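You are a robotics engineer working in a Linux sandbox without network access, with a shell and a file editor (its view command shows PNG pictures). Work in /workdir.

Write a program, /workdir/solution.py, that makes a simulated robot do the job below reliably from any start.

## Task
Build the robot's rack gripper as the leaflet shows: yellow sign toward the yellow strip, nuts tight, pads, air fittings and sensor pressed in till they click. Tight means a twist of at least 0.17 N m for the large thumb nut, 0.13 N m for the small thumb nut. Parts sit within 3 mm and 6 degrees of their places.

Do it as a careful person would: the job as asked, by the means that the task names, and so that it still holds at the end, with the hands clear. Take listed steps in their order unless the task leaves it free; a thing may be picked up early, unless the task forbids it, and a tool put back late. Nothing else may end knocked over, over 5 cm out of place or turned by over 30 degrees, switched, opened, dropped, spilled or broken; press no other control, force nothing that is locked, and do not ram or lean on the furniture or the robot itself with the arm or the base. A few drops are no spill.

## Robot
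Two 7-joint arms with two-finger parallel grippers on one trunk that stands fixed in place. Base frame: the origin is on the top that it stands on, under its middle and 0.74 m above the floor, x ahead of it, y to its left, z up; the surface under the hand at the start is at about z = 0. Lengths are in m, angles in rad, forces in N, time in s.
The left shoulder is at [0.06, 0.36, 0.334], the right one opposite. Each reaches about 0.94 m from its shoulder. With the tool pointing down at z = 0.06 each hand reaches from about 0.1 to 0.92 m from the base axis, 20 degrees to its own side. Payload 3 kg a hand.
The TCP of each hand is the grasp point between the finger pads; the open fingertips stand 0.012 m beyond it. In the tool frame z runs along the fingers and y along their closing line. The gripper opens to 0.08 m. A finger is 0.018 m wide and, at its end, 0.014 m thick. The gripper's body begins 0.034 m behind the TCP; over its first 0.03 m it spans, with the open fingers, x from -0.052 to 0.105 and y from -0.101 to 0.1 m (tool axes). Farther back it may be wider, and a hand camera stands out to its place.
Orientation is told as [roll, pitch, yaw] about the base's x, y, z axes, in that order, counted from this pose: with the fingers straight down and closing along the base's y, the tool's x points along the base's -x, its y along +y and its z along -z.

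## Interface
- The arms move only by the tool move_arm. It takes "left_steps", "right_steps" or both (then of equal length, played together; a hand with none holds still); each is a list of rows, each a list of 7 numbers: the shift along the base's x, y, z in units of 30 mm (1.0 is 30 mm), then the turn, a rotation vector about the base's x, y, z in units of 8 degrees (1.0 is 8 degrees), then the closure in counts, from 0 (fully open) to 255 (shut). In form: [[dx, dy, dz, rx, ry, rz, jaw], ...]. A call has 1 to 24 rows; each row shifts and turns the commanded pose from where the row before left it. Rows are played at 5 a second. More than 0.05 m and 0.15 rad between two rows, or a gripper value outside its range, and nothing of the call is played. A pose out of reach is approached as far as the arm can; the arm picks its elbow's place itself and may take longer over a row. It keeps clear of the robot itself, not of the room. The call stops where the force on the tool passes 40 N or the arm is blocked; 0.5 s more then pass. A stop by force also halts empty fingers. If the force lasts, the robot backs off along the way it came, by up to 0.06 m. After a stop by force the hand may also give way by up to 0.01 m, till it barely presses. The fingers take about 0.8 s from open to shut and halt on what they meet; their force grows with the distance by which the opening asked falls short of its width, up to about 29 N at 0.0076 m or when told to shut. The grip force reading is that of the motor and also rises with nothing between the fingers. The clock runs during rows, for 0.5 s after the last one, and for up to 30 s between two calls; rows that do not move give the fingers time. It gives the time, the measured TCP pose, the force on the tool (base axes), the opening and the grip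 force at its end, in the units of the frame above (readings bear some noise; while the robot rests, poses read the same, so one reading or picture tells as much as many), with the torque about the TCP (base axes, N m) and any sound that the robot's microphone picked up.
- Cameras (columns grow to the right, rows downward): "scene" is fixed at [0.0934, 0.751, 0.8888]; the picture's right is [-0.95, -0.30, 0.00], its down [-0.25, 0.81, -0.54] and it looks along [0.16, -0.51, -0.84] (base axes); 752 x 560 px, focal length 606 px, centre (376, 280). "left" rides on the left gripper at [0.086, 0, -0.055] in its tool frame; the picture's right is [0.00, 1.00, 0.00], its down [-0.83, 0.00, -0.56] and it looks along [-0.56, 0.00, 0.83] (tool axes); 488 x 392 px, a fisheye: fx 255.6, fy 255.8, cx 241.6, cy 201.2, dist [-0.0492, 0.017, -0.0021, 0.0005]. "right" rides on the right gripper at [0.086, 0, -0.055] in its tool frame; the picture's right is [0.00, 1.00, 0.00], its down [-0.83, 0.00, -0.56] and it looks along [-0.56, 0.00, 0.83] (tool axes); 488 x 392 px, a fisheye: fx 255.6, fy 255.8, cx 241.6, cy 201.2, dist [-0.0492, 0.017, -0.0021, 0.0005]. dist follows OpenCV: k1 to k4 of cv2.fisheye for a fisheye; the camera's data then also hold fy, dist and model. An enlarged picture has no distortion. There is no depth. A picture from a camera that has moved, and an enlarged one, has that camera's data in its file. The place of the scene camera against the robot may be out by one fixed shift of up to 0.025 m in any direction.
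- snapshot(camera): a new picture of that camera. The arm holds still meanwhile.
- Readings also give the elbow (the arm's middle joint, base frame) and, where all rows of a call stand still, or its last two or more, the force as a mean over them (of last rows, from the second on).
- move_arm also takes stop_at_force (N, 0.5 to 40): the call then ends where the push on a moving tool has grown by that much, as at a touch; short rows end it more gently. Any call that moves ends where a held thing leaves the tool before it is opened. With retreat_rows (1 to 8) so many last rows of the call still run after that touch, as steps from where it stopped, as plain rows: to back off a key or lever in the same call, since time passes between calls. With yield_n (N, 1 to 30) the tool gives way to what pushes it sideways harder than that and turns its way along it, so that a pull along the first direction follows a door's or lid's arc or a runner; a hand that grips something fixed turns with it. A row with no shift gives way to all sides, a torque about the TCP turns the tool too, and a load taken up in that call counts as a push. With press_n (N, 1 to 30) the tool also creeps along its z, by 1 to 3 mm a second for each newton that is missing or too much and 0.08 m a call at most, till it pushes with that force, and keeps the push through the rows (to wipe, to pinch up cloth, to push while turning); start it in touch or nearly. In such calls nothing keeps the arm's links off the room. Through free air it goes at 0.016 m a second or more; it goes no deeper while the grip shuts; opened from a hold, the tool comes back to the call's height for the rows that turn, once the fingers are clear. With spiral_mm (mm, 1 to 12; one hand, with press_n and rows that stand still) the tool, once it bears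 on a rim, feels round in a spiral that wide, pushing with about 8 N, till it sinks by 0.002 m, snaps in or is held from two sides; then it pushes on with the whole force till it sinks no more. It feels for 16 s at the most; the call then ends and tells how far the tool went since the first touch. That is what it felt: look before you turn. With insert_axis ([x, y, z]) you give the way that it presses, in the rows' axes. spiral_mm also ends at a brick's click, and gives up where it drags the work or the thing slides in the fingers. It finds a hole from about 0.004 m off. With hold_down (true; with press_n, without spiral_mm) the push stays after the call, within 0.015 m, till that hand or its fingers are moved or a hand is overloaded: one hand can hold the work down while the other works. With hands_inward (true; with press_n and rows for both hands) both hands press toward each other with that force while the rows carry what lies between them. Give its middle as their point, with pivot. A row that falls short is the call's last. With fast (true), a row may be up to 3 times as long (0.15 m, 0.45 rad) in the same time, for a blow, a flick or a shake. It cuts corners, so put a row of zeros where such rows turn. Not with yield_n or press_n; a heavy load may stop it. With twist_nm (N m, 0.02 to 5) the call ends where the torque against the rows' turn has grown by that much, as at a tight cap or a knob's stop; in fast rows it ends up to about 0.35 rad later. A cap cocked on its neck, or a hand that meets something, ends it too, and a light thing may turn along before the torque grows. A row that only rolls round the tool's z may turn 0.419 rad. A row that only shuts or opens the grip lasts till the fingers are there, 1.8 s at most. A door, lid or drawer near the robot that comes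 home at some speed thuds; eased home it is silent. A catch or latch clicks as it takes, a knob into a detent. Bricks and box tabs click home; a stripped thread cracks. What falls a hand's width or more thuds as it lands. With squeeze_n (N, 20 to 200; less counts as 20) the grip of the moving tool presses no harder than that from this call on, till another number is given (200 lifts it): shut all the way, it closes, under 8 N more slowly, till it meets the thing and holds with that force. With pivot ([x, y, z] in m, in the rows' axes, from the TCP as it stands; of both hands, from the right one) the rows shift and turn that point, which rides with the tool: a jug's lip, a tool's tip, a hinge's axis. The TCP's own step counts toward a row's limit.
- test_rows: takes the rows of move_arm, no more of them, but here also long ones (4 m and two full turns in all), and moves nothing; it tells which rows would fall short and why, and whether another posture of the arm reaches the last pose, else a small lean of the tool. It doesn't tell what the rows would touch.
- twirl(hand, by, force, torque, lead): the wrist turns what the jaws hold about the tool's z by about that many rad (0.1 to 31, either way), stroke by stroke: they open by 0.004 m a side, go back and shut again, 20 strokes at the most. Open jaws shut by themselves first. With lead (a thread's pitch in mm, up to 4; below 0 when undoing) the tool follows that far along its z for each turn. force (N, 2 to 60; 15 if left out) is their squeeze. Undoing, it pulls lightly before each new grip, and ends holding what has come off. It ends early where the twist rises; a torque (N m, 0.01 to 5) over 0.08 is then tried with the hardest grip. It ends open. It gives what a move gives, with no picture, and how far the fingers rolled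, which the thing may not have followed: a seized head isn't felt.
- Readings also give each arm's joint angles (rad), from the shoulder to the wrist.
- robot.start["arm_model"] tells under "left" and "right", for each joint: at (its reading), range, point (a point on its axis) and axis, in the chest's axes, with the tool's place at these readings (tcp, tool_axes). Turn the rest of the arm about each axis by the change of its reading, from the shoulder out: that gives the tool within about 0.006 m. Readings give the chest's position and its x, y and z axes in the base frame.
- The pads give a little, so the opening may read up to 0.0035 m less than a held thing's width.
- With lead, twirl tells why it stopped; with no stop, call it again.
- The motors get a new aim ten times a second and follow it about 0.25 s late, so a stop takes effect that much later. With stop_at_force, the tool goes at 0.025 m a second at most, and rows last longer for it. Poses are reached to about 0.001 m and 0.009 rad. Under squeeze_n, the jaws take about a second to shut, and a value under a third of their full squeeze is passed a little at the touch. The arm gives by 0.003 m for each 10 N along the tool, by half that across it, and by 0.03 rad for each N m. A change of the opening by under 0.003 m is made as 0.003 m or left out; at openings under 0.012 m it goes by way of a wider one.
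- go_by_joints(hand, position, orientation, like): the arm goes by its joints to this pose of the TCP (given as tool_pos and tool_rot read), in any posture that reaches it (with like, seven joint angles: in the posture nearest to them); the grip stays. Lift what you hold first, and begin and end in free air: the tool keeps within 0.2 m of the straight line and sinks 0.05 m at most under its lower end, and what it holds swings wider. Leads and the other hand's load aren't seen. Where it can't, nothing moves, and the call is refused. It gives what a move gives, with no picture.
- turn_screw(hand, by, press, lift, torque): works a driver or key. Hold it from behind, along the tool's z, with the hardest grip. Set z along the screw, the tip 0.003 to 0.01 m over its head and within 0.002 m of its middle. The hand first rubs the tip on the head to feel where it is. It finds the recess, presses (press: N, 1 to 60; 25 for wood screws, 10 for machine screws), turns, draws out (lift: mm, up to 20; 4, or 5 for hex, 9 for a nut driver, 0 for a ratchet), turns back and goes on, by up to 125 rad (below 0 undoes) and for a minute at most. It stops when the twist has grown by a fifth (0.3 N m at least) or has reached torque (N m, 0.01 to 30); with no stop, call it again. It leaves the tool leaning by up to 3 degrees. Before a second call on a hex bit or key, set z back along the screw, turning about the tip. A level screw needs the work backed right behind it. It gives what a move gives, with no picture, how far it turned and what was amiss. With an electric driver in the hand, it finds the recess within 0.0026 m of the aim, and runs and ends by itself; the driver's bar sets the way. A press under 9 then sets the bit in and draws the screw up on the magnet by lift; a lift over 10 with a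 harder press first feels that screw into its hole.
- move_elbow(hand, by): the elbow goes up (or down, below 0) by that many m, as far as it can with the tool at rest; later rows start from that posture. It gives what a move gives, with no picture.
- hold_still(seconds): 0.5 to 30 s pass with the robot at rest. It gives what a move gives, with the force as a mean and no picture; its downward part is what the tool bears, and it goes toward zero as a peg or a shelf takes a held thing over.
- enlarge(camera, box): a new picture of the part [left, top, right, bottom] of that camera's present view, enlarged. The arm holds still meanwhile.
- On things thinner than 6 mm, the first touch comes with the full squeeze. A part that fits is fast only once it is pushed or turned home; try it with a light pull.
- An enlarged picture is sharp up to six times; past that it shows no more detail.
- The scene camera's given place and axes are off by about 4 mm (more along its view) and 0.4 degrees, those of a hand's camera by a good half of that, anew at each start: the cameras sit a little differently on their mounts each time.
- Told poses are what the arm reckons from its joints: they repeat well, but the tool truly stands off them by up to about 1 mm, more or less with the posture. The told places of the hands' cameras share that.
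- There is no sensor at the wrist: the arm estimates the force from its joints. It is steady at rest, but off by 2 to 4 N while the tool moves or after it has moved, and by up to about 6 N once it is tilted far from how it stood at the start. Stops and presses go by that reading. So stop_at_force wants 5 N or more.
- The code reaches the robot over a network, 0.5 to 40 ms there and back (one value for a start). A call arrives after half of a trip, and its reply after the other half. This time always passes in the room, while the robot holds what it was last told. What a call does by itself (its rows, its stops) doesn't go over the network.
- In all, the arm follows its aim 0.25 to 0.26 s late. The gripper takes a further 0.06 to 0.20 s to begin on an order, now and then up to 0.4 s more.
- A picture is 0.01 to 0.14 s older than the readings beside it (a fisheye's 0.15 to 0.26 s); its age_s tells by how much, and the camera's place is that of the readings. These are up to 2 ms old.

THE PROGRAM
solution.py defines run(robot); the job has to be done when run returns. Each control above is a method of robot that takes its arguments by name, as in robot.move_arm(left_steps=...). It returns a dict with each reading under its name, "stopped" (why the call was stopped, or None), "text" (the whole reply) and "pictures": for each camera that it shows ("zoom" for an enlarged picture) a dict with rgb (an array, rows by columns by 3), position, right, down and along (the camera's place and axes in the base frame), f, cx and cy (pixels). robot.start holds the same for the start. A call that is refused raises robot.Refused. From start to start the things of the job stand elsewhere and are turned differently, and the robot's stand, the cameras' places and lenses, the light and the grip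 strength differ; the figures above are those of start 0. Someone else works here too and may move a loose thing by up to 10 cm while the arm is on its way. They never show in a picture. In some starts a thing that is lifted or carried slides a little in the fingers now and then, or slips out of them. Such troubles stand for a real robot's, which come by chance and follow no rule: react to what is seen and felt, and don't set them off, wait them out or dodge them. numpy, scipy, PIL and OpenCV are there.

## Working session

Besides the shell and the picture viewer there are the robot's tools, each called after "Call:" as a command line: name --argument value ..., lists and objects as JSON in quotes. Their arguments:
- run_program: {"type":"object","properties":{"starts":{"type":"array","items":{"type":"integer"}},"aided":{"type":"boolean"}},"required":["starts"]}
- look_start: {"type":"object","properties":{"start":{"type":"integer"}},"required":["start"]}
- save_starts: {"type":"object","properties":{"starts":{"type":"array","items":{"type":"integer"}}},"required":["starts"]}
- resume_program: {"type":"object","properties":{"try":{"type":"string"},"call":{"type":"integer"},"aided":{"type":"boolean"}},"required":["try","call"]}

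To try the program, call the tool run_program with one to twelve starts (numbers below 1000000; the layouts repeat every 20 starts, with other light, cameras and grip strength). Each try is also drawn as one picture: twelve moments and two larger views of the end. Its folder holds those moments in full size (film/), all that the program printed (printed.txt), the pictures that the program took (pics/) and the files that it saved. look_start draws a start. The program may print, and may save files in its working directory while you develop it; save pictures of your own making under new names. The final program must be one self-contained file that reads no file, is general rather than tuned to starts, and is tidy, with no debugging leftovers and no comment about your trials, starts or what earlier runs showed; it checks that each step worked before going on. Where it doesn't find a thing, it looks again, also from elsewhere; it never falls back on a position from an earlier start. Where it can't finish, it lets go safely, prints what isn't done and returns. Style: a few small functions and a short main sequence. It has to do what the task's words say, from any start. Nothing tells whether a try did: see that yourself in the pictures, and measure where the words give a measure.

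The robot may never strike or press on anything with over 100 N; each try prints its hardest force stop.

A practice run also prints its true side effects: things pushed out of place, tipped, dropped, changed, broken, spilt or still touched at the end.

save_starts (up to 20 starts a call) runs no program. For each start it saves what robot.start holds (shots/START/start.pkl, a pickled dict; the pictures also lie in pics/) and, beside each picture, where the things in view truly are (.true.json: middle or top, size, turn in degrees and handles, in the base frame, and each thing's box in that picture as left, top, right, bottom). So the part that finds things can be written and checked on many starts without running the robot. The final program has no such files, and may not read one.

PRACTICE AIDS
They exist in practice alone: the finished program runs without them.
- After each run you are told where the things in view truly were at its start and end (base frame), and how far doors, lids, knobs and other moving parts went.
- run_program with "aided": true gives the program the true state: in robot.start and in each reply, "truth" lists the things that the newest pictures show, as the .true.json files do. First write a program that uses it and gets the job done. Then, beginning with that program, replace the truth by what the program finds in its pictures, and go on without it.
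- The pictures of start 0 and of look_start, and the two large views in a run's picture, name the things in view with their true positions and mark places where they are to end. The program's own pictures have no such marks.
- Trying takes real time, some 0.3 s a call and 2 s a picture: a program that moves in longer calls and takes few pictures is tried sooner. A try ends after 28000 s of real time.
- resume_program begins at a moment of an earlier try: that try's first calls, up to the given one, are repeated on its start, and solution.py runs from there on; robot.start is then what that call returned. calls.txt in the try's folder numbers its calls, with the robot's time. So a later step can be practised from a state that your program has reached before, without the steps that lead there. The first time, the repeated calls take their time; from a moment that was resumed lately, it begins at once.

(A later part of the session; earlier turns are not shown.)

```bash
cd /workdir && cat src/a_base.py src/b_shape.py src/c_parts.py
```

```text
"""Builds the rack gripper: finds each part with the hand cameras, turns it over if need be, and fits it."""
from collections import namedtuple
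from copy import copy
from functools import cached_property, lru_cache
from itertools import product, repeat
from operator import attrgetter

import cv2
import numpy as np
from scipy.spatial import ConvexHull
from scipy.spatial.transform import Rotation

MM = 1e-3
DEG = np.pi / 180
X, Y, Z = np.eye(3)
HANDS = ("left", "right")


class Trouble(Exception):
    """A step did not go as planned; it may be tried again."""


class Blocked(Trouble):
    """The arm met something that it didn't know of."""


class Missing(Trouble):
    def __init__(self, thing, what="isn't where it should be"):
        super().__init__(f"the {thing.kind.name} {what}")
        self.thing = thing


# ---------------------------------------------------------------- poses

def turn(vector):
    return Rotation.from_rotvec(vector).as_matrix()


def pose(position=(0, 0, 0), rotation=np.eye(3)):
    position, rotation = np.asarray(position, float), np.asarray(rotation, float)
    out = np.zeros(np.broadcast_shapes(position.shape[:-1], rotation.shape[:-2]) + (4, 4))
    out[..., :3, :3], out[..., :3, 3], out[..., 3, 3] = rotation, position, 1
    return out


def flat(x, y, z=0.0, yaw=0.0):
    return pose((x, y, z), turn(Z * yaw))


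def inverse(at):
    back = np.swapaxes(at[..., :3, :3], -1, -2)
    return pose(-(back @ at[..., :3, 3:])[..., 0], back)


def carry(at, points):
    return np.asarray(points) @ np.swapaxes(at[..., :3, :3], -1, -2) + (
        at[..., None, :3, 3] if at.ndim > 2 else at[:3, 3])


def shifted(at, shift):
    return pose(at[..., :3, 3] + shift, at[..., :3, :3])


def norm(vectors):
    return np.linalg.norm(vectors, axis=-1)


def unit(vectors):
    return vectors / np.maximum(norm(vectors), 1e-12)[..., None]


def dot(a, b):
    return (a * b).sum(-1)


def turn_between(start, end):
    return Rotation.from_matrix(end[..., :3, :3] @ np.swapaxes(start[..., :3, :3], -1, -2)).as_rotvec()


def aligning(start, end):
    """The smallest rotation that takes one unit vector to another."""
    axis = np.cross(start, end)
    if norm(axis) < 1e-9:
        axis = np.cross(start, X if abs(start[0]) < 0.9 else Y)
    return turn(unit(axis) * np.arccos(np.clip(start @ end, -1, 1)))


def heading(vector):
    return np.arctan2(vector[..., 1], vector[..., 0])


def levelled(at, z):
    """The upright pose at this height that has the same place and heading."""
    return flat(at[0, 3], at[1, 3], z, heading(at[:, 0]))


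def wrap(angle):
    return (angle + np.pi) % (2 * np.pi) - np.pi


def grid(*axes):
    return np.stack(np.meshgrid(*axes, indexing="ij"), -1).reshape(-1, len(axes))


# ---------------------------------------------------------------- shapes (drawn in mm, kept in m)

HUES = {"red": (6, 10), "orange": (23, 9), "brass": (43, 13), "yellow": (48, 13), "green": (122, 28),
        "teal": (168, 20), "blue": (225, 25)}
TINTS = [*HUES, "black"]
SKETCH = 56
SMALL = 40 * MM


def block(xs, ys, zs, bevel=0.0):
    """The corners of a box whose edges are rounded off by the bevel."""
    inner = grid(*[(low + bevel, high - bevel) for low, high in (xs, ys, zs)])
    if not bevel:
        return inner
    steps = np.array([step for step in grid(*[(0, 0.5, 1)] * 3) if step.max() == 1])
    outward = np.sign(inner - inner.mean(0))
    return (inner[:, None] + bevel * outward[:, None] * unit(steps)).reshape(-1, 3)


def circle(radius, z, at=(0, 0), sides=32):
    angles = np.arange(sides) * 2 * np.pi / sides
    return np.stack([at[0] + radius * np.cos(angles), at[1] + radius * np.sin(angles), np.full(sides, z)], 1)


def lathe(profile, at=(0, 0), sides=32):
    return np.concatenate([circle(radius, z, at, sides) for radius, z in profile])


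def oblong(xs, ys, z):
    return grid(xs, ys, [z])[[0, 2, 3, 1]]


def along_lines(starts, ends, spacing):
    """Evenly spread points on some line pieces: the points, their piece and the length that each stands for."""
    lengths = norm(ends - starts)
    counts = np.maximum(1, np.round(lengths / spacing)).astype(int)
    piece = np.repeat(np.arange(len(counts)), counts)
    share = (np.arange(len(piece)) - np.repeat(np.cumsum(counts) - counts, counts) + 0.5) / counts[piece]
    return starts[piece] + share[:, None] * (ends - starts)[piece], piece, (lengths / counts)[piece]


class Shape:
    """Convex solids of some colour, and outlines drawn on their top (+1) or bottom (-1) faces.
    Edges lower than shade are lost in the thing's own shadow."""

    def __init__(self, solids, outlines=(), spacing=1.0, shade=-np.inf):
        self.solids, self.recipe = [corners * MM for _, corners in solids], (solids, outlines)
        self.planes, lines, skins, tints = [], [], [], []
        for colour, corners in solids:
            hull = ConvexHull(corners * MM)
            self.planes.append(np.unique(hull.equations.round(6), axis=0))
            lines.append(self.hull_lines(hull))
            skins.append(self.hull_skin(hull, 2 * spacing * MM))
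            tints += [TINTS.index(colour) if colour in TINTS else -1] * len(skins[-1])
        for side, corners in outlines:
            normals = np.tile(side * Z, (len(corners), 1))
            lines.append(np.stack([corners * MM, np.roll(corners, 1, 0) * MM, normals, normals], 1))
        self.cover = [corners * MM for _, corners in outlines] + [
            solid for solid in self.solids if np.ptp(solid[:, 2]) > 0.03 or np.ptp(solid, axis=0).max() < 0.15]
        lines, skin = np.concatenate(lines), np.concatenate(skins)
        points, piece, lengths = along_lines(lines[:, 0], lines[:, 1], spacing * MM)
        bare = (self.distance(points) > -0.05 * MM) & (points[:, 2] > shade * MM)
        self.edge, self.length, lines = points[bare], lengths[bare], lines[piece[bare]]
        self.tangent, self.faces = unit(lines[:, 1] - lines[:, 0]), lines[:, 2:]
        cosine = dot(lines[:, 2], lines[:, 3])
        self.sharp = (cosine < np.cos(50 * DEG)) | (cosine > 1 - 1e-9)
        bare = self.distance(skin[:, :3] + 0.2 * MM * skin[:, 3:]) > 0
        self.skin, self.normal, self.tint = skin[bare, :3], skin[bare, 3:], np.array(tints)[bare]
        self.patch = spacing ** 2 * MM
        corners = np.concatenate(self.solids)
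        self.corners = corners[ConvexHull(corners).vertices]
        self.middle = (corners.min(0) + corners.max(0)) / 2
        self.radius = norm(corners - self.middle).max()
        points = np.concatenate([self.edge[self.sharp], self.skin])
        self.cloud = points[np.unique(np.round(points / (2 * spacing * MM)), axis=0, return_index=True)[1]]

    @staticmethod
    def hull_lines(hull):
        face, corner = np.nonzero(hull.neighbors > np.arange(len(hull.neighbors))[:, None])
        ends = [hull.points[hull.simplices[face, (corner + step) % 3]] for step in (1, 2)]
        lines = np.stack([*ends, hull.equations[face, :3], hull.equations[hull.neighbors[face, corner], :3]], 1)
        return lines[dot(lines[:, 2], lines[:, 3]) < np.cos(DEG)]

    @staticmethod
    def hull_skin(hull, spacing):
        triangles = hull.points[hull.simplices]
        areas = np.cumsum(norm(np.cross(triangles[:, 1] - triangles[:, 0], triangles[:, 2] - triangles[:, 0])))
        count = int(areas[-1] / 2 / spacing ** 2) + 1
        face = np.searchsorted(areas, (np.arange(count) + 0.5) / count * areas[-1])
        weights = np.random.default_rng(0).dirichlet((1, 1, 1), count)
        return np.hstack([(weights[:, :, None] * triangles[face]).sum(1), hull.equations[face, :3]])

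    def distance(self, points):
        """About how far the points lie outside the shape (below 0: inside)."""
        return np.min([(points @ planes[:, :3].T + planes[:, 3]).max(-1) for planes in self.planes], axis=0)

    def hides(self, points, eye, margin=-0.1 * MM):
        hidden = np.zeros(len(points), bool)
        for planes in self.planes:
            near = points @ planes[:, :3].T + planes[:, 3] - margin
            slope = planes[:, :3] @ eye + planes[:, 3] - margin - near
            crossing = -near / np.where(abs(slope) < 1e-12, 1e-12, slope)
            enter = np.where(slope < 0, crossing, 0).max(1, initial=0)
            hidden |= enter < np.where(slope >= 0, crossing, 1).min(1, initial=1)
        return hidden

    def edges_from(self, eye):
        """The numbers of the edge points that an eye at this place of the shape's frame sees."""
        facing = dot(self.faces, (eye - self.edge)[:, None]) > 0
        drawn = np.nonzero(np.where(self.sharp, facing.any(1), facing[:, 0] != facing[:, 1]))[0]
        return drawn[~self.hides(self.edge[drawn], eye)]

    def tinted_from(self, eye):
        """The numbers of the coloured points that the eye sees."""
        drawn = np.nonzero((self.tint >= 0) & (dot(self.normal, unit(eye - self.skin)) > 0.25))[0]
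        return drawn[~self.hides(self.skin[drawn], eye)]

    @lru_cache(maxsize=None)
    def sketch(self, direction):
        """A fair sample of what is seen from a direction: points, tangents, tints (-1 on edges) and their weight."""
        toward = unit(np.array(direction, float) + 1e-3)
        edges, skin = self.edges_from(self.middle + 0.3 * toward), self.tinted_from(self.middle + 0.3 * toward)
        weights = np.cumsum(np.concatenate([self.length[edges] * norm(np.cross(self.tangent[edges], toward)),
                                            self.patch * self.normal[skin] @ toward]))
        chosen = np.searchsorted(weights, (np.arange(SKETCH) + 0.5) / SKETCH * weights[-1])
        table = np.vstack([np.column_stack([self.edge[edges], self.tangent[edges], np.full(len(edges), -1)]),
                           np.column_stack([self.skin[skin], self.normal[skin], self.tint[skin]])])[chosen]
        return np.column_stack([table, np.full(SKETCH, weights[-1] / SKETCH)])



# ---------------------------------------------------------------- the things of the job

SOCKETS = {"green": (-46, 47), "red": (46, 47), "orange": (46, -47)}
SIDES = (-1, 1)


def stud(radius, low, high, at):
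    return "metal", lathe([(radius, low), (radius, high - 0.9), (radius - 0.9, high)], at, 16)


def nut_shape(colour, boss, head, height, bore):
    crown = lathe([(head - 1, 5), (head, 6), (head, height - 1), (head - 1, height)])
    return Shape([(colour, lathe([(boss, 0), (boss, 5)])), (colour, crown)],
                 [(1, circle(bore, height)), (1, circle(head - 1, height)), (-1, circle(bore, 0))])


def fitting_shape(colour):
    return Shape([("brass", lathe([(2.2, 0), (3, 1.5), (3, 9)], sides=24)), ("metal", lathe([(6.5, 9), (6.5, 17)])),
                  (colour, lathe([(6.2, 17), (6.2, 29)])), (colour, lathe([(6.9, 29), (6.9, 35)]))],
                 [(1, circle(2.2, 35))])


PLATE = Shape(
    [("grey", block((-88, 88), (-94, 88), (0, 8.1), 1.5)), ("metal", lathe([(80, 8.1), (80, 23.3), (79, 24.3)], sides=64))]
    + [(colour, lathe([(8.5, 24.3), (8.5, 34.3)], at)) for colour, at in SOCKETS.items()]
    + [stud(3, 24.3, 51, (58 * side, 0)) for side in SIDES] + [("yellow", block((-75.3, 75.3), (-92.3, -83.2), (7, 8.4)))],
    [(1, oblong((-24, 24), (-73, -59), 24.3))] + [(1, circle(3.3, 34.3, at)) for at in SOCKETS.values()], 2)
ADAPTER = Shape([("blue", block((-72.9, 72.9), (-24.9, 24.9), (0, 7.8)))],
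                [(1, circle(3.7, 7.8, (58 * side, 0))) for side in SIDES], 1.5)
BODY = Shape(
    [("grey", block((-22, 22), (-50, 50), (0, 34), 2)), ("metal", block((-69.8, 69.8), (-19.7, 19.7), (0, 5.8)))]
    + [("metal", block((-10.7, 10.7), sorted((11.3 * side, 48.6 * side)), (34, 39.7))) for side in SIDES]
    + [stud(2.5, 39.7, 59, (0, 20 * side)) for side in SIDES] + [stud(2, 39.7, 46, (0, 35 * side)) for side in SIDES]
    + [("yellow", block((12.5, 19.5), (-43, -13), (33, 34.3)))],
    [(1, circle(3.8, 5.8, (58 * side, 0))) for side in SIDES], 1.5)
FINGER = Shape(
    [("metal", block((-10, 10), (-23, 17), (0, 8))),
     ("metal", np.vstack([block((-10, 10), (17, 23), (0, 43.5)), oblong((-9.7, 9.7), (18.1, 21.9), 47)]))],
    [(side, circle(radius, 4 + 4 * side, (0, y))) for radius, y in ((3.1, -15), (2.5, 0)) for side in SIDES])
LARGE_NUT = nut_shape("black", 7.2, 12.2, 18, 3.25)
SMALL_NUT = nut_shape("brass", 6.5, 9.6, 16, 2.7)
PAD = Shape([("red", block((-13.3, 13.3), (-6.25, 6.25), (0, 19.9)))], [(-1, oblong((-10.4, 10.4), (-3.3, 3.3), 0))])
RED_FITTING, GREEN_FITTING = fitting_shape("red"), fitting_shape("green")
SENSOR = Shape([("metal", lathe([(2.2, 0), (3, 1.5), (3, 9)], sides=24)), ("metal", lathe([(6.05, 9), (6.05, 39)])),
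                ("orange", lathe([(6.55, 39), (6.55, 53.5), (6.1, 54.55), (5, 55)]))])
PARTS_BOARD = Shape(
    [("grey", block((-109.6, 109.6), (-114.6, 114.6), (0, 11))), ("grey", block((-85, 85), (80, 104), (11, 24)))],
    [(1, oblong((-100, -20), (-112, -102.6), 11))] + [(1, circle(3.2, 24, (x, 92))) for x in (-60, 0)], 3, 10)
JAW = Shape([("black", block((-9.5, 9.5), (-0.5, 15), (-6, 12.5))), ("white", block((-11, 11), (6, 22), (-15, -4))),
             ("white", block((-11, 11), (10, 28), (-36, -14)))], spacing=2)
PALM = Shape([("white", block((-21, 21), (-104, 104), (-75, -34)))], spacing=10)
LEAFLET = Shape([("white", np.vstack([oblong((-210, 210), (-94.5, 96), 0), oblong((-210, 210), (-96.5, 96), 4),
                                      oblong((-210, 210), (55, 59), 265)]))], spacing=5)
BODY_BOARD = Shape([("grey", block((-99.6, 99.6), (-114.6, 114.6), (0, 11)))]
                   + [("grey", block((40 * side - 5, 40 * side + 5), (41, 99), (11, 18))) for side in SIDES],
                   [(1, oblong((-90, -9.5), (-112, -102.6), 11))], 3, 10)


def round_clamps(width, low, high):
    return [(turn(Z * angle) @ X, width, (0, 0, low), (0, 0, high)) for angle in np.arange(12) * 15 * DEG]


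def upside_down(height):
    return pose(Z * height * MM, turn(X * np.pi))


def grips_of(axis, width, low, high, drawback=0):
    """Tool poses that close along an axis on a patch of the part; each with the width and how poor its hold is."""
    patch = grid(*[np.linspace(a, b, min(9, int(b - a) + 1)) for a, b in zip(low, high)]) * MM
    middle, first = patch.mean(0), np.cross(axis, Z) if abs(axis[2]) < 0.5 else X
    frame = np.array([first, axis, np.cross(first, axis)]).T
    offsets = np.stack(np.meshgrid([-8, -4, 0, 4, 8], 0, [1, 3.5, 5.5, 7, 8.5, 10, 12, 14, 16, 18]), -1).reshape(-1, 3) * MM
    grips = pose(middle, turn(np.arange(72)[:, None] * 5 * DEG * axis) @ frame)[:, None] @ pose(-offsets)
    grips = grips.reshape(-1, 4, 4)
    local = carry(inverse(grips), patch)
    depth = np.minimum(9 * MM - abs(local[..., 0]), 8.5 * MM - abs(local[..., 2] - 3.5 * MM))
    share = np.clip(depth / (3 * MM) + 0.3, 0, 1).mean(1)
    share, off_middle = share / share.max(), np.tile(norm(offsets - 3.5 * MM * Z), 72)
    grips, flaw = grips[share > 0.25], (drawback + 3 * (1 - share) ** 2 + off_middle / (30 * MM))[share > 0.25]
    return np.concatenate([grips, grips @ flat(0, 0, 0, np.pi)]), np.full(2 * len(grips), width * MM), np.tile(flaw, 2)


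class Kind:
    """A sort of thing. twins: how many turns about its z leave it the same; rests: its axes that may point up;
    double: a change of pose after which it looks nearly the same."""

    def __init__(self, name, shape, count=1, twins=1, clamps=(), rests=(), double=None):
        self.name, self.shape, self.count, self.clamps, self.rests = name, shape, count, clamps, rests
        self.doubles = [np.eye(4)] + ([] if double is None else [double])
        self.small, self.step = shape.radius < SMALL, np.clip(shape.radius / 12.5, 2 * MM, 11 * MM)
        self.floor = not clamps
        self.leans = [side * 20 * DEG * axis for axis in (X, Y)[:len(rests) // 2] for side in SIDES]
        self.plug = 9 * MM if shape in (SENSOR, RED_FITTING, GREEN_FITTING) else 0
        self.bulk = shape.cloud[shape.cloud[:, 2] > self.plug - 0.1 * MM]
        self.twins = pose(rotation=turn(np.arange(twins)[:, None] * 2 * np.pi / twins * Z))

    def resting(self, up, spin=0 * X):
        """The pose with this axis upward and then turned, the middle over the origin and the lowest corner level with it."""
        at = pose(rotation=turn(spin) @ aligning(up, Z))
        return shifted(at, -np.append(carry(at, self.shape.middle)[:2], carry(at, self.bulk)[:, 2].min()))

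    @cached_property
    def stances(self):
        """The ways in which it may lie: small things anyhow, large ones upright."""
        ups = [turn(Z * about) @ turn(X * -slope) @ Z for slope in np.arange(13 if self.small else 1) * 15 * DEG
               for about in np.arange(0, 360 / len(self.twins), 90 / max(round(6 * np.sin(slope)), 0.25)) * DEG]
        yaws = pose(rotation=turn(np.arange(0, 360, 12 if self.small else 5)[:, None] * DEG * Z))
        return np.concatenate([yaws @ self.resting(up) for up in ups])

    @cached_property
    def grips(self):
        """Tool poses in the thing's frame, their widths and flaws; one flaw is that the camera sees it end on."""
        grips, widths, flaws = (np.concatenate(column) for column in zip(*[grips_of(*clamp) for clamp in self.clamps]))
        return grips, widths, flaws + (2.5 if self.plug else 0.8) * (grips[:, 2, 0] > 0.55)


ROUND = 24
FITTING_CLAMPS = round_clamps(12.6, 17, 29) + [(Z, 35, (-2, -2, 17.5), (2, 2, 17.5))]
BODY_CLAMPS = ([(X, 44, (0, y - 9, 16), (0, y + 9, 32), abs(y) / 40) for y in (-36, -18, 0, 18, 36)]
               + [(Y, 37.3, (-9, y, 34.5), (9, y, 39.5), 1) for y in (-30, 30)])
KINDS = {kind.name: kind for kind in (
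    Kind("tool plate", PLATE),
    Kind("gripper leaflet", LEAFLET),
    Kind("finger parts board", PARTS_BOARD),
    Kind("gripper body board", BODY_BOARD),
    Kind("adapter plate", ADAPTER, 1, 2, [(Y, 49.8, (-9, 0, 0), (9, 0, 7.8))], [Z]),
    Kind("gripper body", BODY, 1, 1, BODY_CLAMPS, [Z], flat(0, 0, 0, np.pi)),
    Kind("red air fitting", RED_FITTING, 1, ROUND, FITTING_CLAMPS, [Y]),
    Kind("green air fitting", GREEN_FITTING, 1, ROUND, FITTING_CLAMPS, [Y]),
    Kind("rack sensor", SENSOR, 1, ROUND, round_clamps(13, 39, 53) + round_clamps(12, 20, 36), [Y]),
    Kind("large thumb nut", LARGE_NUT, 2, ROUND, round_clamps(24.4, 7, 17) + [(Z, 18, (-5, -5, 9), (5, 5, 9))], [Z, Y],
         upside_down(23)),
    Kind("small thumb nut", SMALL_NUT, 2, ROUND, round_clamps(19.2, 7, 15) + [(Z, 16, (-5, -5, 8), (5, 5, 8))], [Z, Y],
         upside_down(21)),
    Kind("gripper finger", FINGER, 2, 1, [(Y, 6, (-9, 20, 24), (9, 20, 42)), (X, 20, (0, 17, 22), (0, 23, 42)),
                                          (X, 20, (0, -4, 0), (0, 20, 8)), (Z, 8, (-9, -20, 4), (9, -4, 4))], [Z, X, -X, -Y],
         pose((0, 23 * MM, 23 * MM), turn(unit(Z - Y) * np.pi))),
    Kind("finger pad", PAD, 2, 2, [(X, 26.6, (0, -5, 3), (0, 5, 19)), (Y, 12.5, (-9, 0, 3), (9, 0, 19)),
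                                   (Z, 19.9, (-9, -5, 10), (9, 5, 10))], [Z, Y], upside_down(19.9)))}

NUTS, PUSH_FITS = (LARGE_NUT, SMALL_NUT), (RED_FITTING, GREEN_FITTING, SENSOR, PAD)
TIGHT = {LARGE_NUT: 0.17, SMALL_NUT: 0.13}
# How far over its place a part first meets its seat, and how far over it it stops till it is pressed or turned.
WAYS = {shape: (rise * MM, proud * MM) for shape, rise, proud in (
    (RED_FITTING, 10, 2), (GREEN_FITTING, 10, 2), (SENSOR, 10, 2), (ADAPTER, 28, 0), (BODY, 20, 0), (FINGER, 20, 0),
    (LARGE_NUT, 14, 6.5), (SMALL_NUT, 12, 5.5), (PAD, 18, 4))}


class Thing:
    def __init__(self, kind, at):
        self.kind, self.shape, self.at, self.fitted = kind, kind.shape, at, False

    @property
    def middle(self):
        return carry(self.at, self.shape.middle)

    @property
    def top(self):
        return carry(self.at, self.shape.corners)[:, 2].max()
```

```bash
cd /workdir && cat src/f_arm.py src/g_room.py src/h_bench.py
```

```text
# ---------------------------------------------------------------- one arm and its camera

FRAME = np.array([488, 392])
OPEN = 80 * MM


def jaw_for(gap):
    return int(np.clip(round(255 * (1 - gap / OPEN)), 0, 255))


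def lean(yaw, tilt=0.0):
    """The tool's rotation with its camera at the heading yaw + 180 degrees; a tilt above 0 lifts the camera."""
    return turn(Z * yaw) @ turn(Y * tilt) @ DOWN


def aimed(point, yaw, tilt, distance):
    """The tool pose from which the camera looks straight at a point."""
    rotation = lean(yaw, tilt)
    return pose(point - rotation @ (CAMERA[:3, 3] + distance * CAMERA[:3, 2]), rotation)


def yaw_and_tilt(tool):
    """A tool's rotation as a tilt (a level rotation vector) followed by a yaw."""
    rotation = tool[:3, :3] @ DOWN
    tilt = aligning(Z, rotation[:, 2])
    yaw = heading((tilt.T @ rotation)[:, 0])
    return yaw, turn(-Z * yaw) @ Rotation.from_matrix(tilt).as_rotvec()


def between(start, end, step=45 * MM):
    """Poses along the straight way between two, without the first."""
    shift, spin = end[:3, 3] - start[:3, 3], turn_between(start, end)
    count = int(max(1, np.ceil(norm(shift) / step), np.ceil(norm(spin) / 0.14)))
    shares = np.arange(1, count + 1)[:, None] / count
    return list(pose(start[:3, 3] + shares * shift, turn(shares * spin) @ start[:3, :3]))


class Arm:
    def __init__(self, robot, hand, readings):
        self.robot, self.hand, self.readings = robot, hand, readings
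        self.kinematics = Kinematics(readings["arm_model"][hand], np.array(readings["chest position"]))
        self.lens = robot.start["pictures"][hand]
        self.side = 1 if hand == "left" else -1
        self.jaw, self.mount, self.strains, self.misses = 0, CAMERA, {}, []
        self.held = self.hold = self.first_hold = self.origin = None
        self.clicks = 0

    def read(self, name):
        return self.readings[f"{self.hand}_{name}"]

    @property
    def tool(self):
        return pose(self.read("tool_pos"), Rotation.from_euler("xyz", self.read("tool_rot")).as_matrix() @ DOWN)

    @property
    def gap(self):
        return self.read("finger_gap")

    @property
    def joints(self):
        return np.array(self.read("joint angles"))

    def call(self, control, **arguments):
        try:
            reply = getattr(self.robot, control)(**arguments)
        except self.robot.Refused as refusal:
            raise Trouble(f"{control} was refused: {refusal}") from None
        self.readings.update(reply)
        self.clicks += any(sound in str(reply.get("heard")) for sound in ("snap", "click"))
        if self.held and "left the tool" in str(reply.get("stopped")):
            raise Missing(self.release(), "slipped out of the hand")
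        return reply

    def release(self):
        """Notes that the held thing is left where it now is."""
        thing, self.held = self.held, None
        if thing:
            thing.at = self.tool @ self.hold
        return thing

    def strain(self, goal):
        """How hard a pose is to reach (inf: too hard); poses like those that the robot has ruled out count as harder."""
        key = np.round(goal[:3] * (12, 12, 12, 60)).astype(int).tobytes()
        if key not in self.strains:
            likeness = [np.exp(-np.sum(((miss - goal) * (2, 2, 2, 15)) ** 2)) for miss in self.misses]
            self.strains[key] = self.kinematics.strain(goal) + 3 * sum(likeness)
        return self.strains[key]

    def shun(self, goal):
        self.misses.append(goal)
        self.strains.clear()

    def reaches(self, goal):
        if any(self.can_follow(self.arc(goal, 0.16, other_way)) for other_way in (False, True)):
            return True
        self.shun(goal)
        return False

    def can_follow(self, path):
        return "every row is in reach" in self.call("test_rows", **{f"{self.hand}_steps": self.rows(path)})["text"]

    def rows(self, path):
        path = np.array([self.tool] + list(path))
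        steps = np.hstack([np.diff(path[:, :3, 3], axis=0) / (30 * MM), turn_between(path[:-1], path[1:]) / (8 * DEG)])
        return [[*map(float, step), self.jaw] for step in steps]

    def play(self, rows, **options):
        for first in range(0, len(rows), 24):
            reply = self.call("move_arm", **{f"{self.hand}_steps": rows[first:first + 24]}, **options)
            if reply["stopped"]:
                break
        return reply

    def move(self, *goals, step=45 * MM, **options):
        path = [at for leg in zip((self.tool, *goals), goals) for at in between(*leg, step)]
        return self.play(self.rows(path + path[-1:] * 3), **options)

    def stay(self, count=1, **options):
        return self.play([[0, 0, 0, 0, 0, 0, self.jaw]] * count, **options)

    def settle(self, goal, point=(0, 0, 0), tolerance=0.3 * MM, tries=4):
        """Corrects the pose till a point that rides with the tool is at its goal."""
        for _ in range(tries):
            if norm(carry(self.tool, point) - carry(goal, point)) < tolerance and norm(turn_between(self.tool, goal)) < 0.012:
                break
            self.move(goal)

    def grip(self, gap, **options):
        self.jaw = jaw_for(gap)
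        return self.stay(**options)

    def unwind(self):
        """Goes up and then by the joints to an easy posture."""
        self.move(shifted(self.tool, Z * max(0, 0.36 - self.tool[2, 3])))
        yaw = float(heading(self.tool[:3, 3] - self.kinematics.shoulder)) / 2
        position = self.kinematics.shoulder + turn(Z * yaw) @ (0.45, 0, 0.08)
        self.call("go_by_joints", hand=self.hand, position=position.tolist(), orientation=[0, 0, yaw],
                  like=[-self.side * yaw, *self.kinematics.rest[1:].tolist()])

    def middle_yaw(self, point):
        """The tool's yaw over a point at which the wrist is halfway between its ends."""
        return heading(point - self.kinematics.shoulder) - self.side * 45 * DEG

    def roll(self, angle):
        """Rows that turn the tool about the upright."""
        count = int(abs(angle) / 0.38) + 1
        return [[0, 0, 0, 0, 0, float(angle / count / (8 * DEG)), self.jaw]] * count

    def arc(self, goal, height, other_way=False):
        """Poses up to a height, round the arm's base and down to a goal; the wrist unwinds, unless told the other way."""
        ends = []
        for at in (self.tool, goal):
            offset, (yaw, tilt) = at[:3, 3] - self.kinematics.shoulder, yaw_and_tilt(at)
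            bearing, middle = heading(offset), self.middle_yaw(at[:3, 3])
            ends.append([bearing, norm(offset[:2]), max(at[2, 3], height), middle + wrap(yaw - middle), *tilt])
        ends = np.array(ends)
        ends[1, 3] -= other_way * np.copysign(2 * np.pi, ends[1, 3] - ends[0, 3])
        count = int(np.clip(np.ceil(max(abs(ends[1] - ends[0]) / (0.25, 0.15, 0.15, 0.5, 0.5, 0.5, 1))), 1, 14))
        path, farthest = [], max(self.tool[0, 3], goal[0, 3], 0.5)
        for bearing, radius, z, yaw, *tilt in np.linspace(*ends, count + 1):
            x, y, _ = self.kinematics.shoulder + turn(Z * bearing) @ X * radius
            path.append(pose((min(x, farthest), y, z), turn(Z * yaw) @ turn(tilt) @ DOWN))
        return path[int(height <= self.tool[2, 3]):] + [goal] * int(height > goal[2, 3])

    def outline(self):
        """Points on the hand and on what it holds, in the tool's frame."""
        load = [carry(self.hold, self.held.shape.cloud[::4])] if self.held else []
        return np.concatenate([HAND_POINTS[::2], jaw_points(self.gap)[::3], *load])

    def picture(self, point, span):
        """An enlarged view, about span wide, of the place round a point."""
        local = carry(inverse(self.tool @ CAMERA), point)
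        angle = np.arccos(unit(local)[2])
        bent = angle * np.polyval([*self.lens["dist"][::-1], 1], angle ** 2)
        half = np.clip(self.lens["f"] * np.arctan(span / 2 / norm(local)), 41, 195)
        middle = np.array([self.lens["cx"], self.lens["cy"]]) + self.lens["f"] * bent * unit(local[:2])
        middle = np.clip(middle, half + 0.5, FRAME - half - 0.5)
        box = np.concatenate([middle - half, middle + half]).tolist()
        view = View(self.call("enlarge", camera=self.hand, box=box)["pictures"]["zoom"], self.mount, self.gap)
        if self.held:
            self.held.at = view.tool @ self.hold
        return view

    def calibrate(self, views, plate):
        """Finds how the camera truly sits on the hand, from views of the plate; gives the plate's pose."""
        for reach in (10, 5, 2.5, 1.5):
            pivot, slip = carry(plate, PLATE.middle), self.mount @ inverse(CAMERA)
            information = np.diag(np.array([0.05, 0.05, MM, 0.003, 0.003, 0.3] + [3 * MM] * 3 + [0.008] * 3) ** -2.0)
            pull = -information @ np.concatenate([Z * plate[2, 3], np.cross(Z, plate[:3, 2]), slip[:3, 3], turn_between(np.eye(4), slip)])
            for view in views:
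                seen = fit(PLATE, plate, [view], reach * MM, (5 * MM,) * 3 + (0.02,) * 3)
                rows = edge_equations(PLATE, seen, view, 0.5 * MM, pivot)[0]
                spread = np.linalg.inv(rows.T @ rows + np.eye(6)) + np.diag([0.2 * MM] * 3 + [0.001] * 3) ** 2
                spread /= max(share_borne_out(PLATE, seen, view) - 0.5, 0.01) ** 2 * 8
                axes = view.tool[:3, :3]
                link = np.block([[np.eye(6), -np.block([[axes, np.cross(axes.T, pivot - view.tool[:3, 3]).T], [0 * axes, axes]])]])
                information += link.T @ np.linalg.solve(spread, link)
                pull += link.T @ np.linalg.solve(spread, np.append(carry(seen, PLATE.middle) - pivot, turn_between(plate, seen)))
            step = np.linalg.solve(information, pull)
            self.mount, plate = pose(step[6:9], turn(step[9:])) @ self.mount, nudged(plate, step[:6], pivot)
            for view in views:
                view.camera = view.tool @ self.mount
        return plate


# ---------------------------------------------------------------- room to move

CORNER, CELLS = np.array([-0.1, -0.9]), np.array([1000, 1800])


def shell(xs, ys, zs, spacing):
    """Points all over the faces of a box."""
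    limits = np.array([xs, ys, zs], float)
    points = grid(*[np.linspace(low, high, int(np.ceil((high - low) / spacing)) + 1) for low, high in limits])
    return points[(points[:, :, None] == limits).any((1, 2))] * MM


JAW_POINTS = np.concatenate([shell((-9, 9), (0, 14.5), (-5, 12), 2.5), shell((-11, 11), (8, 21), (-14, -5), 3),
                             shell((-11, 11), (11, 27), (-34, -14), 3.5)])
HAND_POINTS = np.concatenate(
    [shell((-21, 21), (-104, 104), (-75, -34), 7), shell((-32, 32), (-104, 104), (-150, -75), 14),
     shell((-53, -28), (-17, 17), (-81, -44), 6), shell((70, 93), (-17, 17), (-90, -48), 7),
     shell((93, 107), (-17, 17), (-80, -54), 7), shell((20, 75), (-17, 17), (-100, -65), 10),
     lathe([(55, z) for z in range(-150, -300, -15)], sides=20) * MM])


def jaw_points(gap):
    points = JAW_POINTS + Y * gap / 2
    return np.concatenate([points, points * (1, -1, 1)])


@lru_cache(maxsize=400)
def stamps(shape, at):
    """The height of each solid of a shape, as patches of the millimetre grid."""
    at, patches = np.frombuffer(at).reshape(4, 4), []
    for corners, planes in zip(shape.solids, shape.planes):
        cells = (carry(at, corners)[:, :2] - CORNER) / MM
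        low, high = np.clip([np.floor(cells.min(0)), np.ceil(cells.max(0)) + 1], 0, CELLS).astype(int)
        points = grid(*map(np.arange, low, high)) * MM + CORNER
        top, bottom = np.full(len(points), np.inf), np.full(len(points), -np.inf)
        for normal, offset in zip(planes[:, :3] @ at[:3, :3].T, planes[:, 3]):
            level = (normal @ at[:3, 3] - offset - points @ normal[:2]) / (normal[2] if abs(normal[2]) > 1e-6 else 1e-6)
            top, bottom = (top, np.maximum(bottom, level)) if normal[2] < -1e-6 else (np.minimum(top, level), bottom)
        patches.append((tuple(map(slice, low, high)), np.where(top > bottom, top, 0).reshape(high - low)))
    return patches


class Relief:
    """How high some things stand on the table. From a pose that is clear of it, the way straight up is clear too."""

    def __init__(self, things):
        self.widened = {0: np.zeros(CELLS, np.float32)}
        for thing in things:
            for window, heights in stamps(thing.shape, thing.at.tobytes()):
                self.widened[0][window] = np.maximum(self.widened[0][window], heights)

    def height(self, points, margin=0):
        """The greatest height within margin (mm) of each point."""
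        if margin not in self.widened:
            form = cv2.MORPH_ELLIPSE if 1 < margin < 7 else cv2.MORPH_RECT
            self.widened[margin] = cv2.dilate(self.widened[0], cv2.getStructuringElement(form, (2 * margin + 1,) * 2))
        cells = np.clip(((points[..., :2] - CORNER) / MM + 0.5).astype(int), 0, CELLS - 1)
        return self.widened[margin][cells[..., 0], cells[..., 1]]

    def room(self, points, margin=0):
        return (points[..., 2] - self.height(points, margin)).min(-1)

    def admits(self, tool, gap, margin=1):
        return (self.room(carry(tool, jaw_points(gap)), margin) > 0.6 * MM
                and self.room(carry(tool, HAND_POINTS), margin + 3) > (1 + margin) * MM)


# ---------------------------------------------------------------- both arms among the things

FRAME_POSTS = [Thing(Kind("robot", Shape([("white", lathe([(radius, 0), (radius, 420)], at))], spacing=10)), np.eye(4))
               for radius, at in ((38, (0, 0)), (80, (60, 360)), (80, (60, -360)))]

WALL = Kind("wall", Shape([("white", block((0, 250), (-900, 900), (0, 900)))], spacing=100))
SAFE_HEIGHT = 0.11


class Bench:
    def __init__(self, robot):
        readings = dict(robot.start)
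        self.arms = [Arm(robot, hand, readings) for hand in HANDS]
        self.plate, self.busy, self.reliefs = Thing(KINDS["tool plate"], np.eye(4)), None, {}
        self.things = [self.plate]
        self.add_to_work(self.plate)

    def loose(self, kind):
        return [thing for thing in self.things if thing.kind is kind and not thing.fitted]

    def fitted(self, kind):
        return [thing for thing in self.things if thing.kind is kind and thing.fitted]

    def lacks(self):
        return [kind for kind in KINDS.values() if kind.clamps and sum(thing.kind is kind for thing in self.things) < kind.count]

    def forget(self, things):
        self.things = [thing for thing in self.things if thing not in things]

    def add_to_work(self, thing):
        """Takes note of a fitted part. The work is the plate with all such parts, as one thing."""
        thing.fitted, solids, outlines = True, [], []
        for part in (part for part in self.things if part.fitted):
            at = inverse(self.plate.at) @ part.at
            for total, items in zip((solids, outlines), part.shape.recipe):
                total += [(mark, carry(at, corners * MM) / MM) for mark, corners in items]
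        self.work = Thing(Kind("work", Shape(solids, outlines, 2)), self.plate.at)

    def place_work(self, at):
        change = levelled(at, at[2, 3]) @ inverse(self.plate.at)
        for thing in [self.work] + [thing for thing in self.things if thing.fitted]:
            thing.at = levelled(change @ thing.at, (change @ thing.at)[2, 3])

    def reaches(self, arm, *goals):
        self.use(arm)
        return all(map(arm.reaches, goals))

    def relief(self, *without):
        things = [thing for thing in self.things + FRAME_POSTS if thing not in (*without, *(arm.held for arm in self.arms))]
        key = b"".join(thing.at.tobytes() for thing in things)
        self.reliefs[key] = self.reliefs.pop(key, None) or Relief(things)
        self.reliefs = dict(list(self.reliefs.items())[-4:])
        return self.reliefs[key]

    def park(self, arm):
        self.travel(arm, pose((0.25, 0.68 * arm.side, 0.42), lean(45 * DEG * arm.side)), 0.3)

    def use(self, arm):
        """Takes the other arm out of this one's way, and this one out of a twisted posture."""
        if self.busy is not arm:
            self.park(self.arms[arm is self.arms[0]])
        self.busy = arm
        if abs(arm.joints[2]) > 0.9 and not arm.held:
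            arm.unwind()

    def is_clear(self, arm, path):
        """Whether the hand and its load keep off everything on the way, the straight ways up and down aside."""
        path = [at for leg in zip([arm.tool] + path, path) if norm((leg[1] - leg[0])[:2]).max() > 1e-6
                for at in [leg[0]] + between(*leg, 12 * MM)]
        return not path or self.relief().room(carry(np.array(path), arm.outline()), 7).min() > 7 * MM

    def route(self, arm, goal, lowest, then):
        for other_way in (False, True):
            paths = (arm.arc(goal, height, other_way) for height in np.arange(lowest, 0.45, 0.02))
            path = next((path for path in paths if self.is_clear(arm, path)), None)
            if path and arm.can_follow([*path, *then]):
                return path
        return None

    def travel(self, arm, goal, lowest=0.0, then=()):
        """Goes to a pose in free air, as low as is safe, in a posture that also reaches the poses that are to follow."""
        path = self.route(arm, goal, lowest, then)
        if path is None:
            arm.unwind()
            path = self.route(arm, goal, lowest, then)
        if path is None:
            arm.shun([goal, *then][-1])
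            raise Trouble(f"the {arm.hand} arm finds no way to its goal")
        self.follow(arm, path)

    def follow(self, arm, path):
        if arm.move(*path)["stopped"]:
            arm.shun(path[-1])
            raise Blocked(f"the {arm.hand} arm was stopped on its way")

    def outlooks(self, arm, point, distance):
        """Tool poses for a view of a point from above, and for slanting views from all round it."""
        def usable(poses):
            return [at for at in poses if arm.strain(at) < 1.1 and self.relief().room(carry(at, arm.outline()), 7) > 15 * MM]

        yaws = arm.middle_yaw(point) + np.arange(-160, 161, 20) * DEG
        above = sorted(usable(aimed(point, yaw, CAMERA_SLANT, distance) for yaw in yaws), key=arm.strain)
        ring = [at for yaw in yaws for at in usable(aimed(point, yaw, tilt, distance) for tilt in (0, 0.2))[:1]]
        if len(ring) < 6:
            ring += usable(aimed(point, yaw, 1.1, distance + 0.05) for yaw in yaws)
        return above[:1], ring

    def look_round(self, point, span, distance, arms=None):
        """A view from above and three slanting ones, by the arm that gets round the point best."""
        options = {arm: self.outlooks(arm, point, distance) for arm in arms or self.arms}
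        arm = max(options, key=lambda arm: 8 * len(options[arm][0]) + min(len(options[arm][1]), 13) + 2.5 * (arm is self.busy))
        above, ring = options[arm]
        sides = np.unique((np.array([0.1, 0.5, 0.9]) * len(ring)).astype(int)) if ring else []
        self.use(arm)
        views = []
        for at in above + [ring[side] for side in sides]:
            path = self.route(arm, at, SAFE_HEIGHT, ())
            if path:
                self.follow(arm, path)
                views.append(arm.picture(point, span))
            else:
                arm.shun(at)
        return views
```

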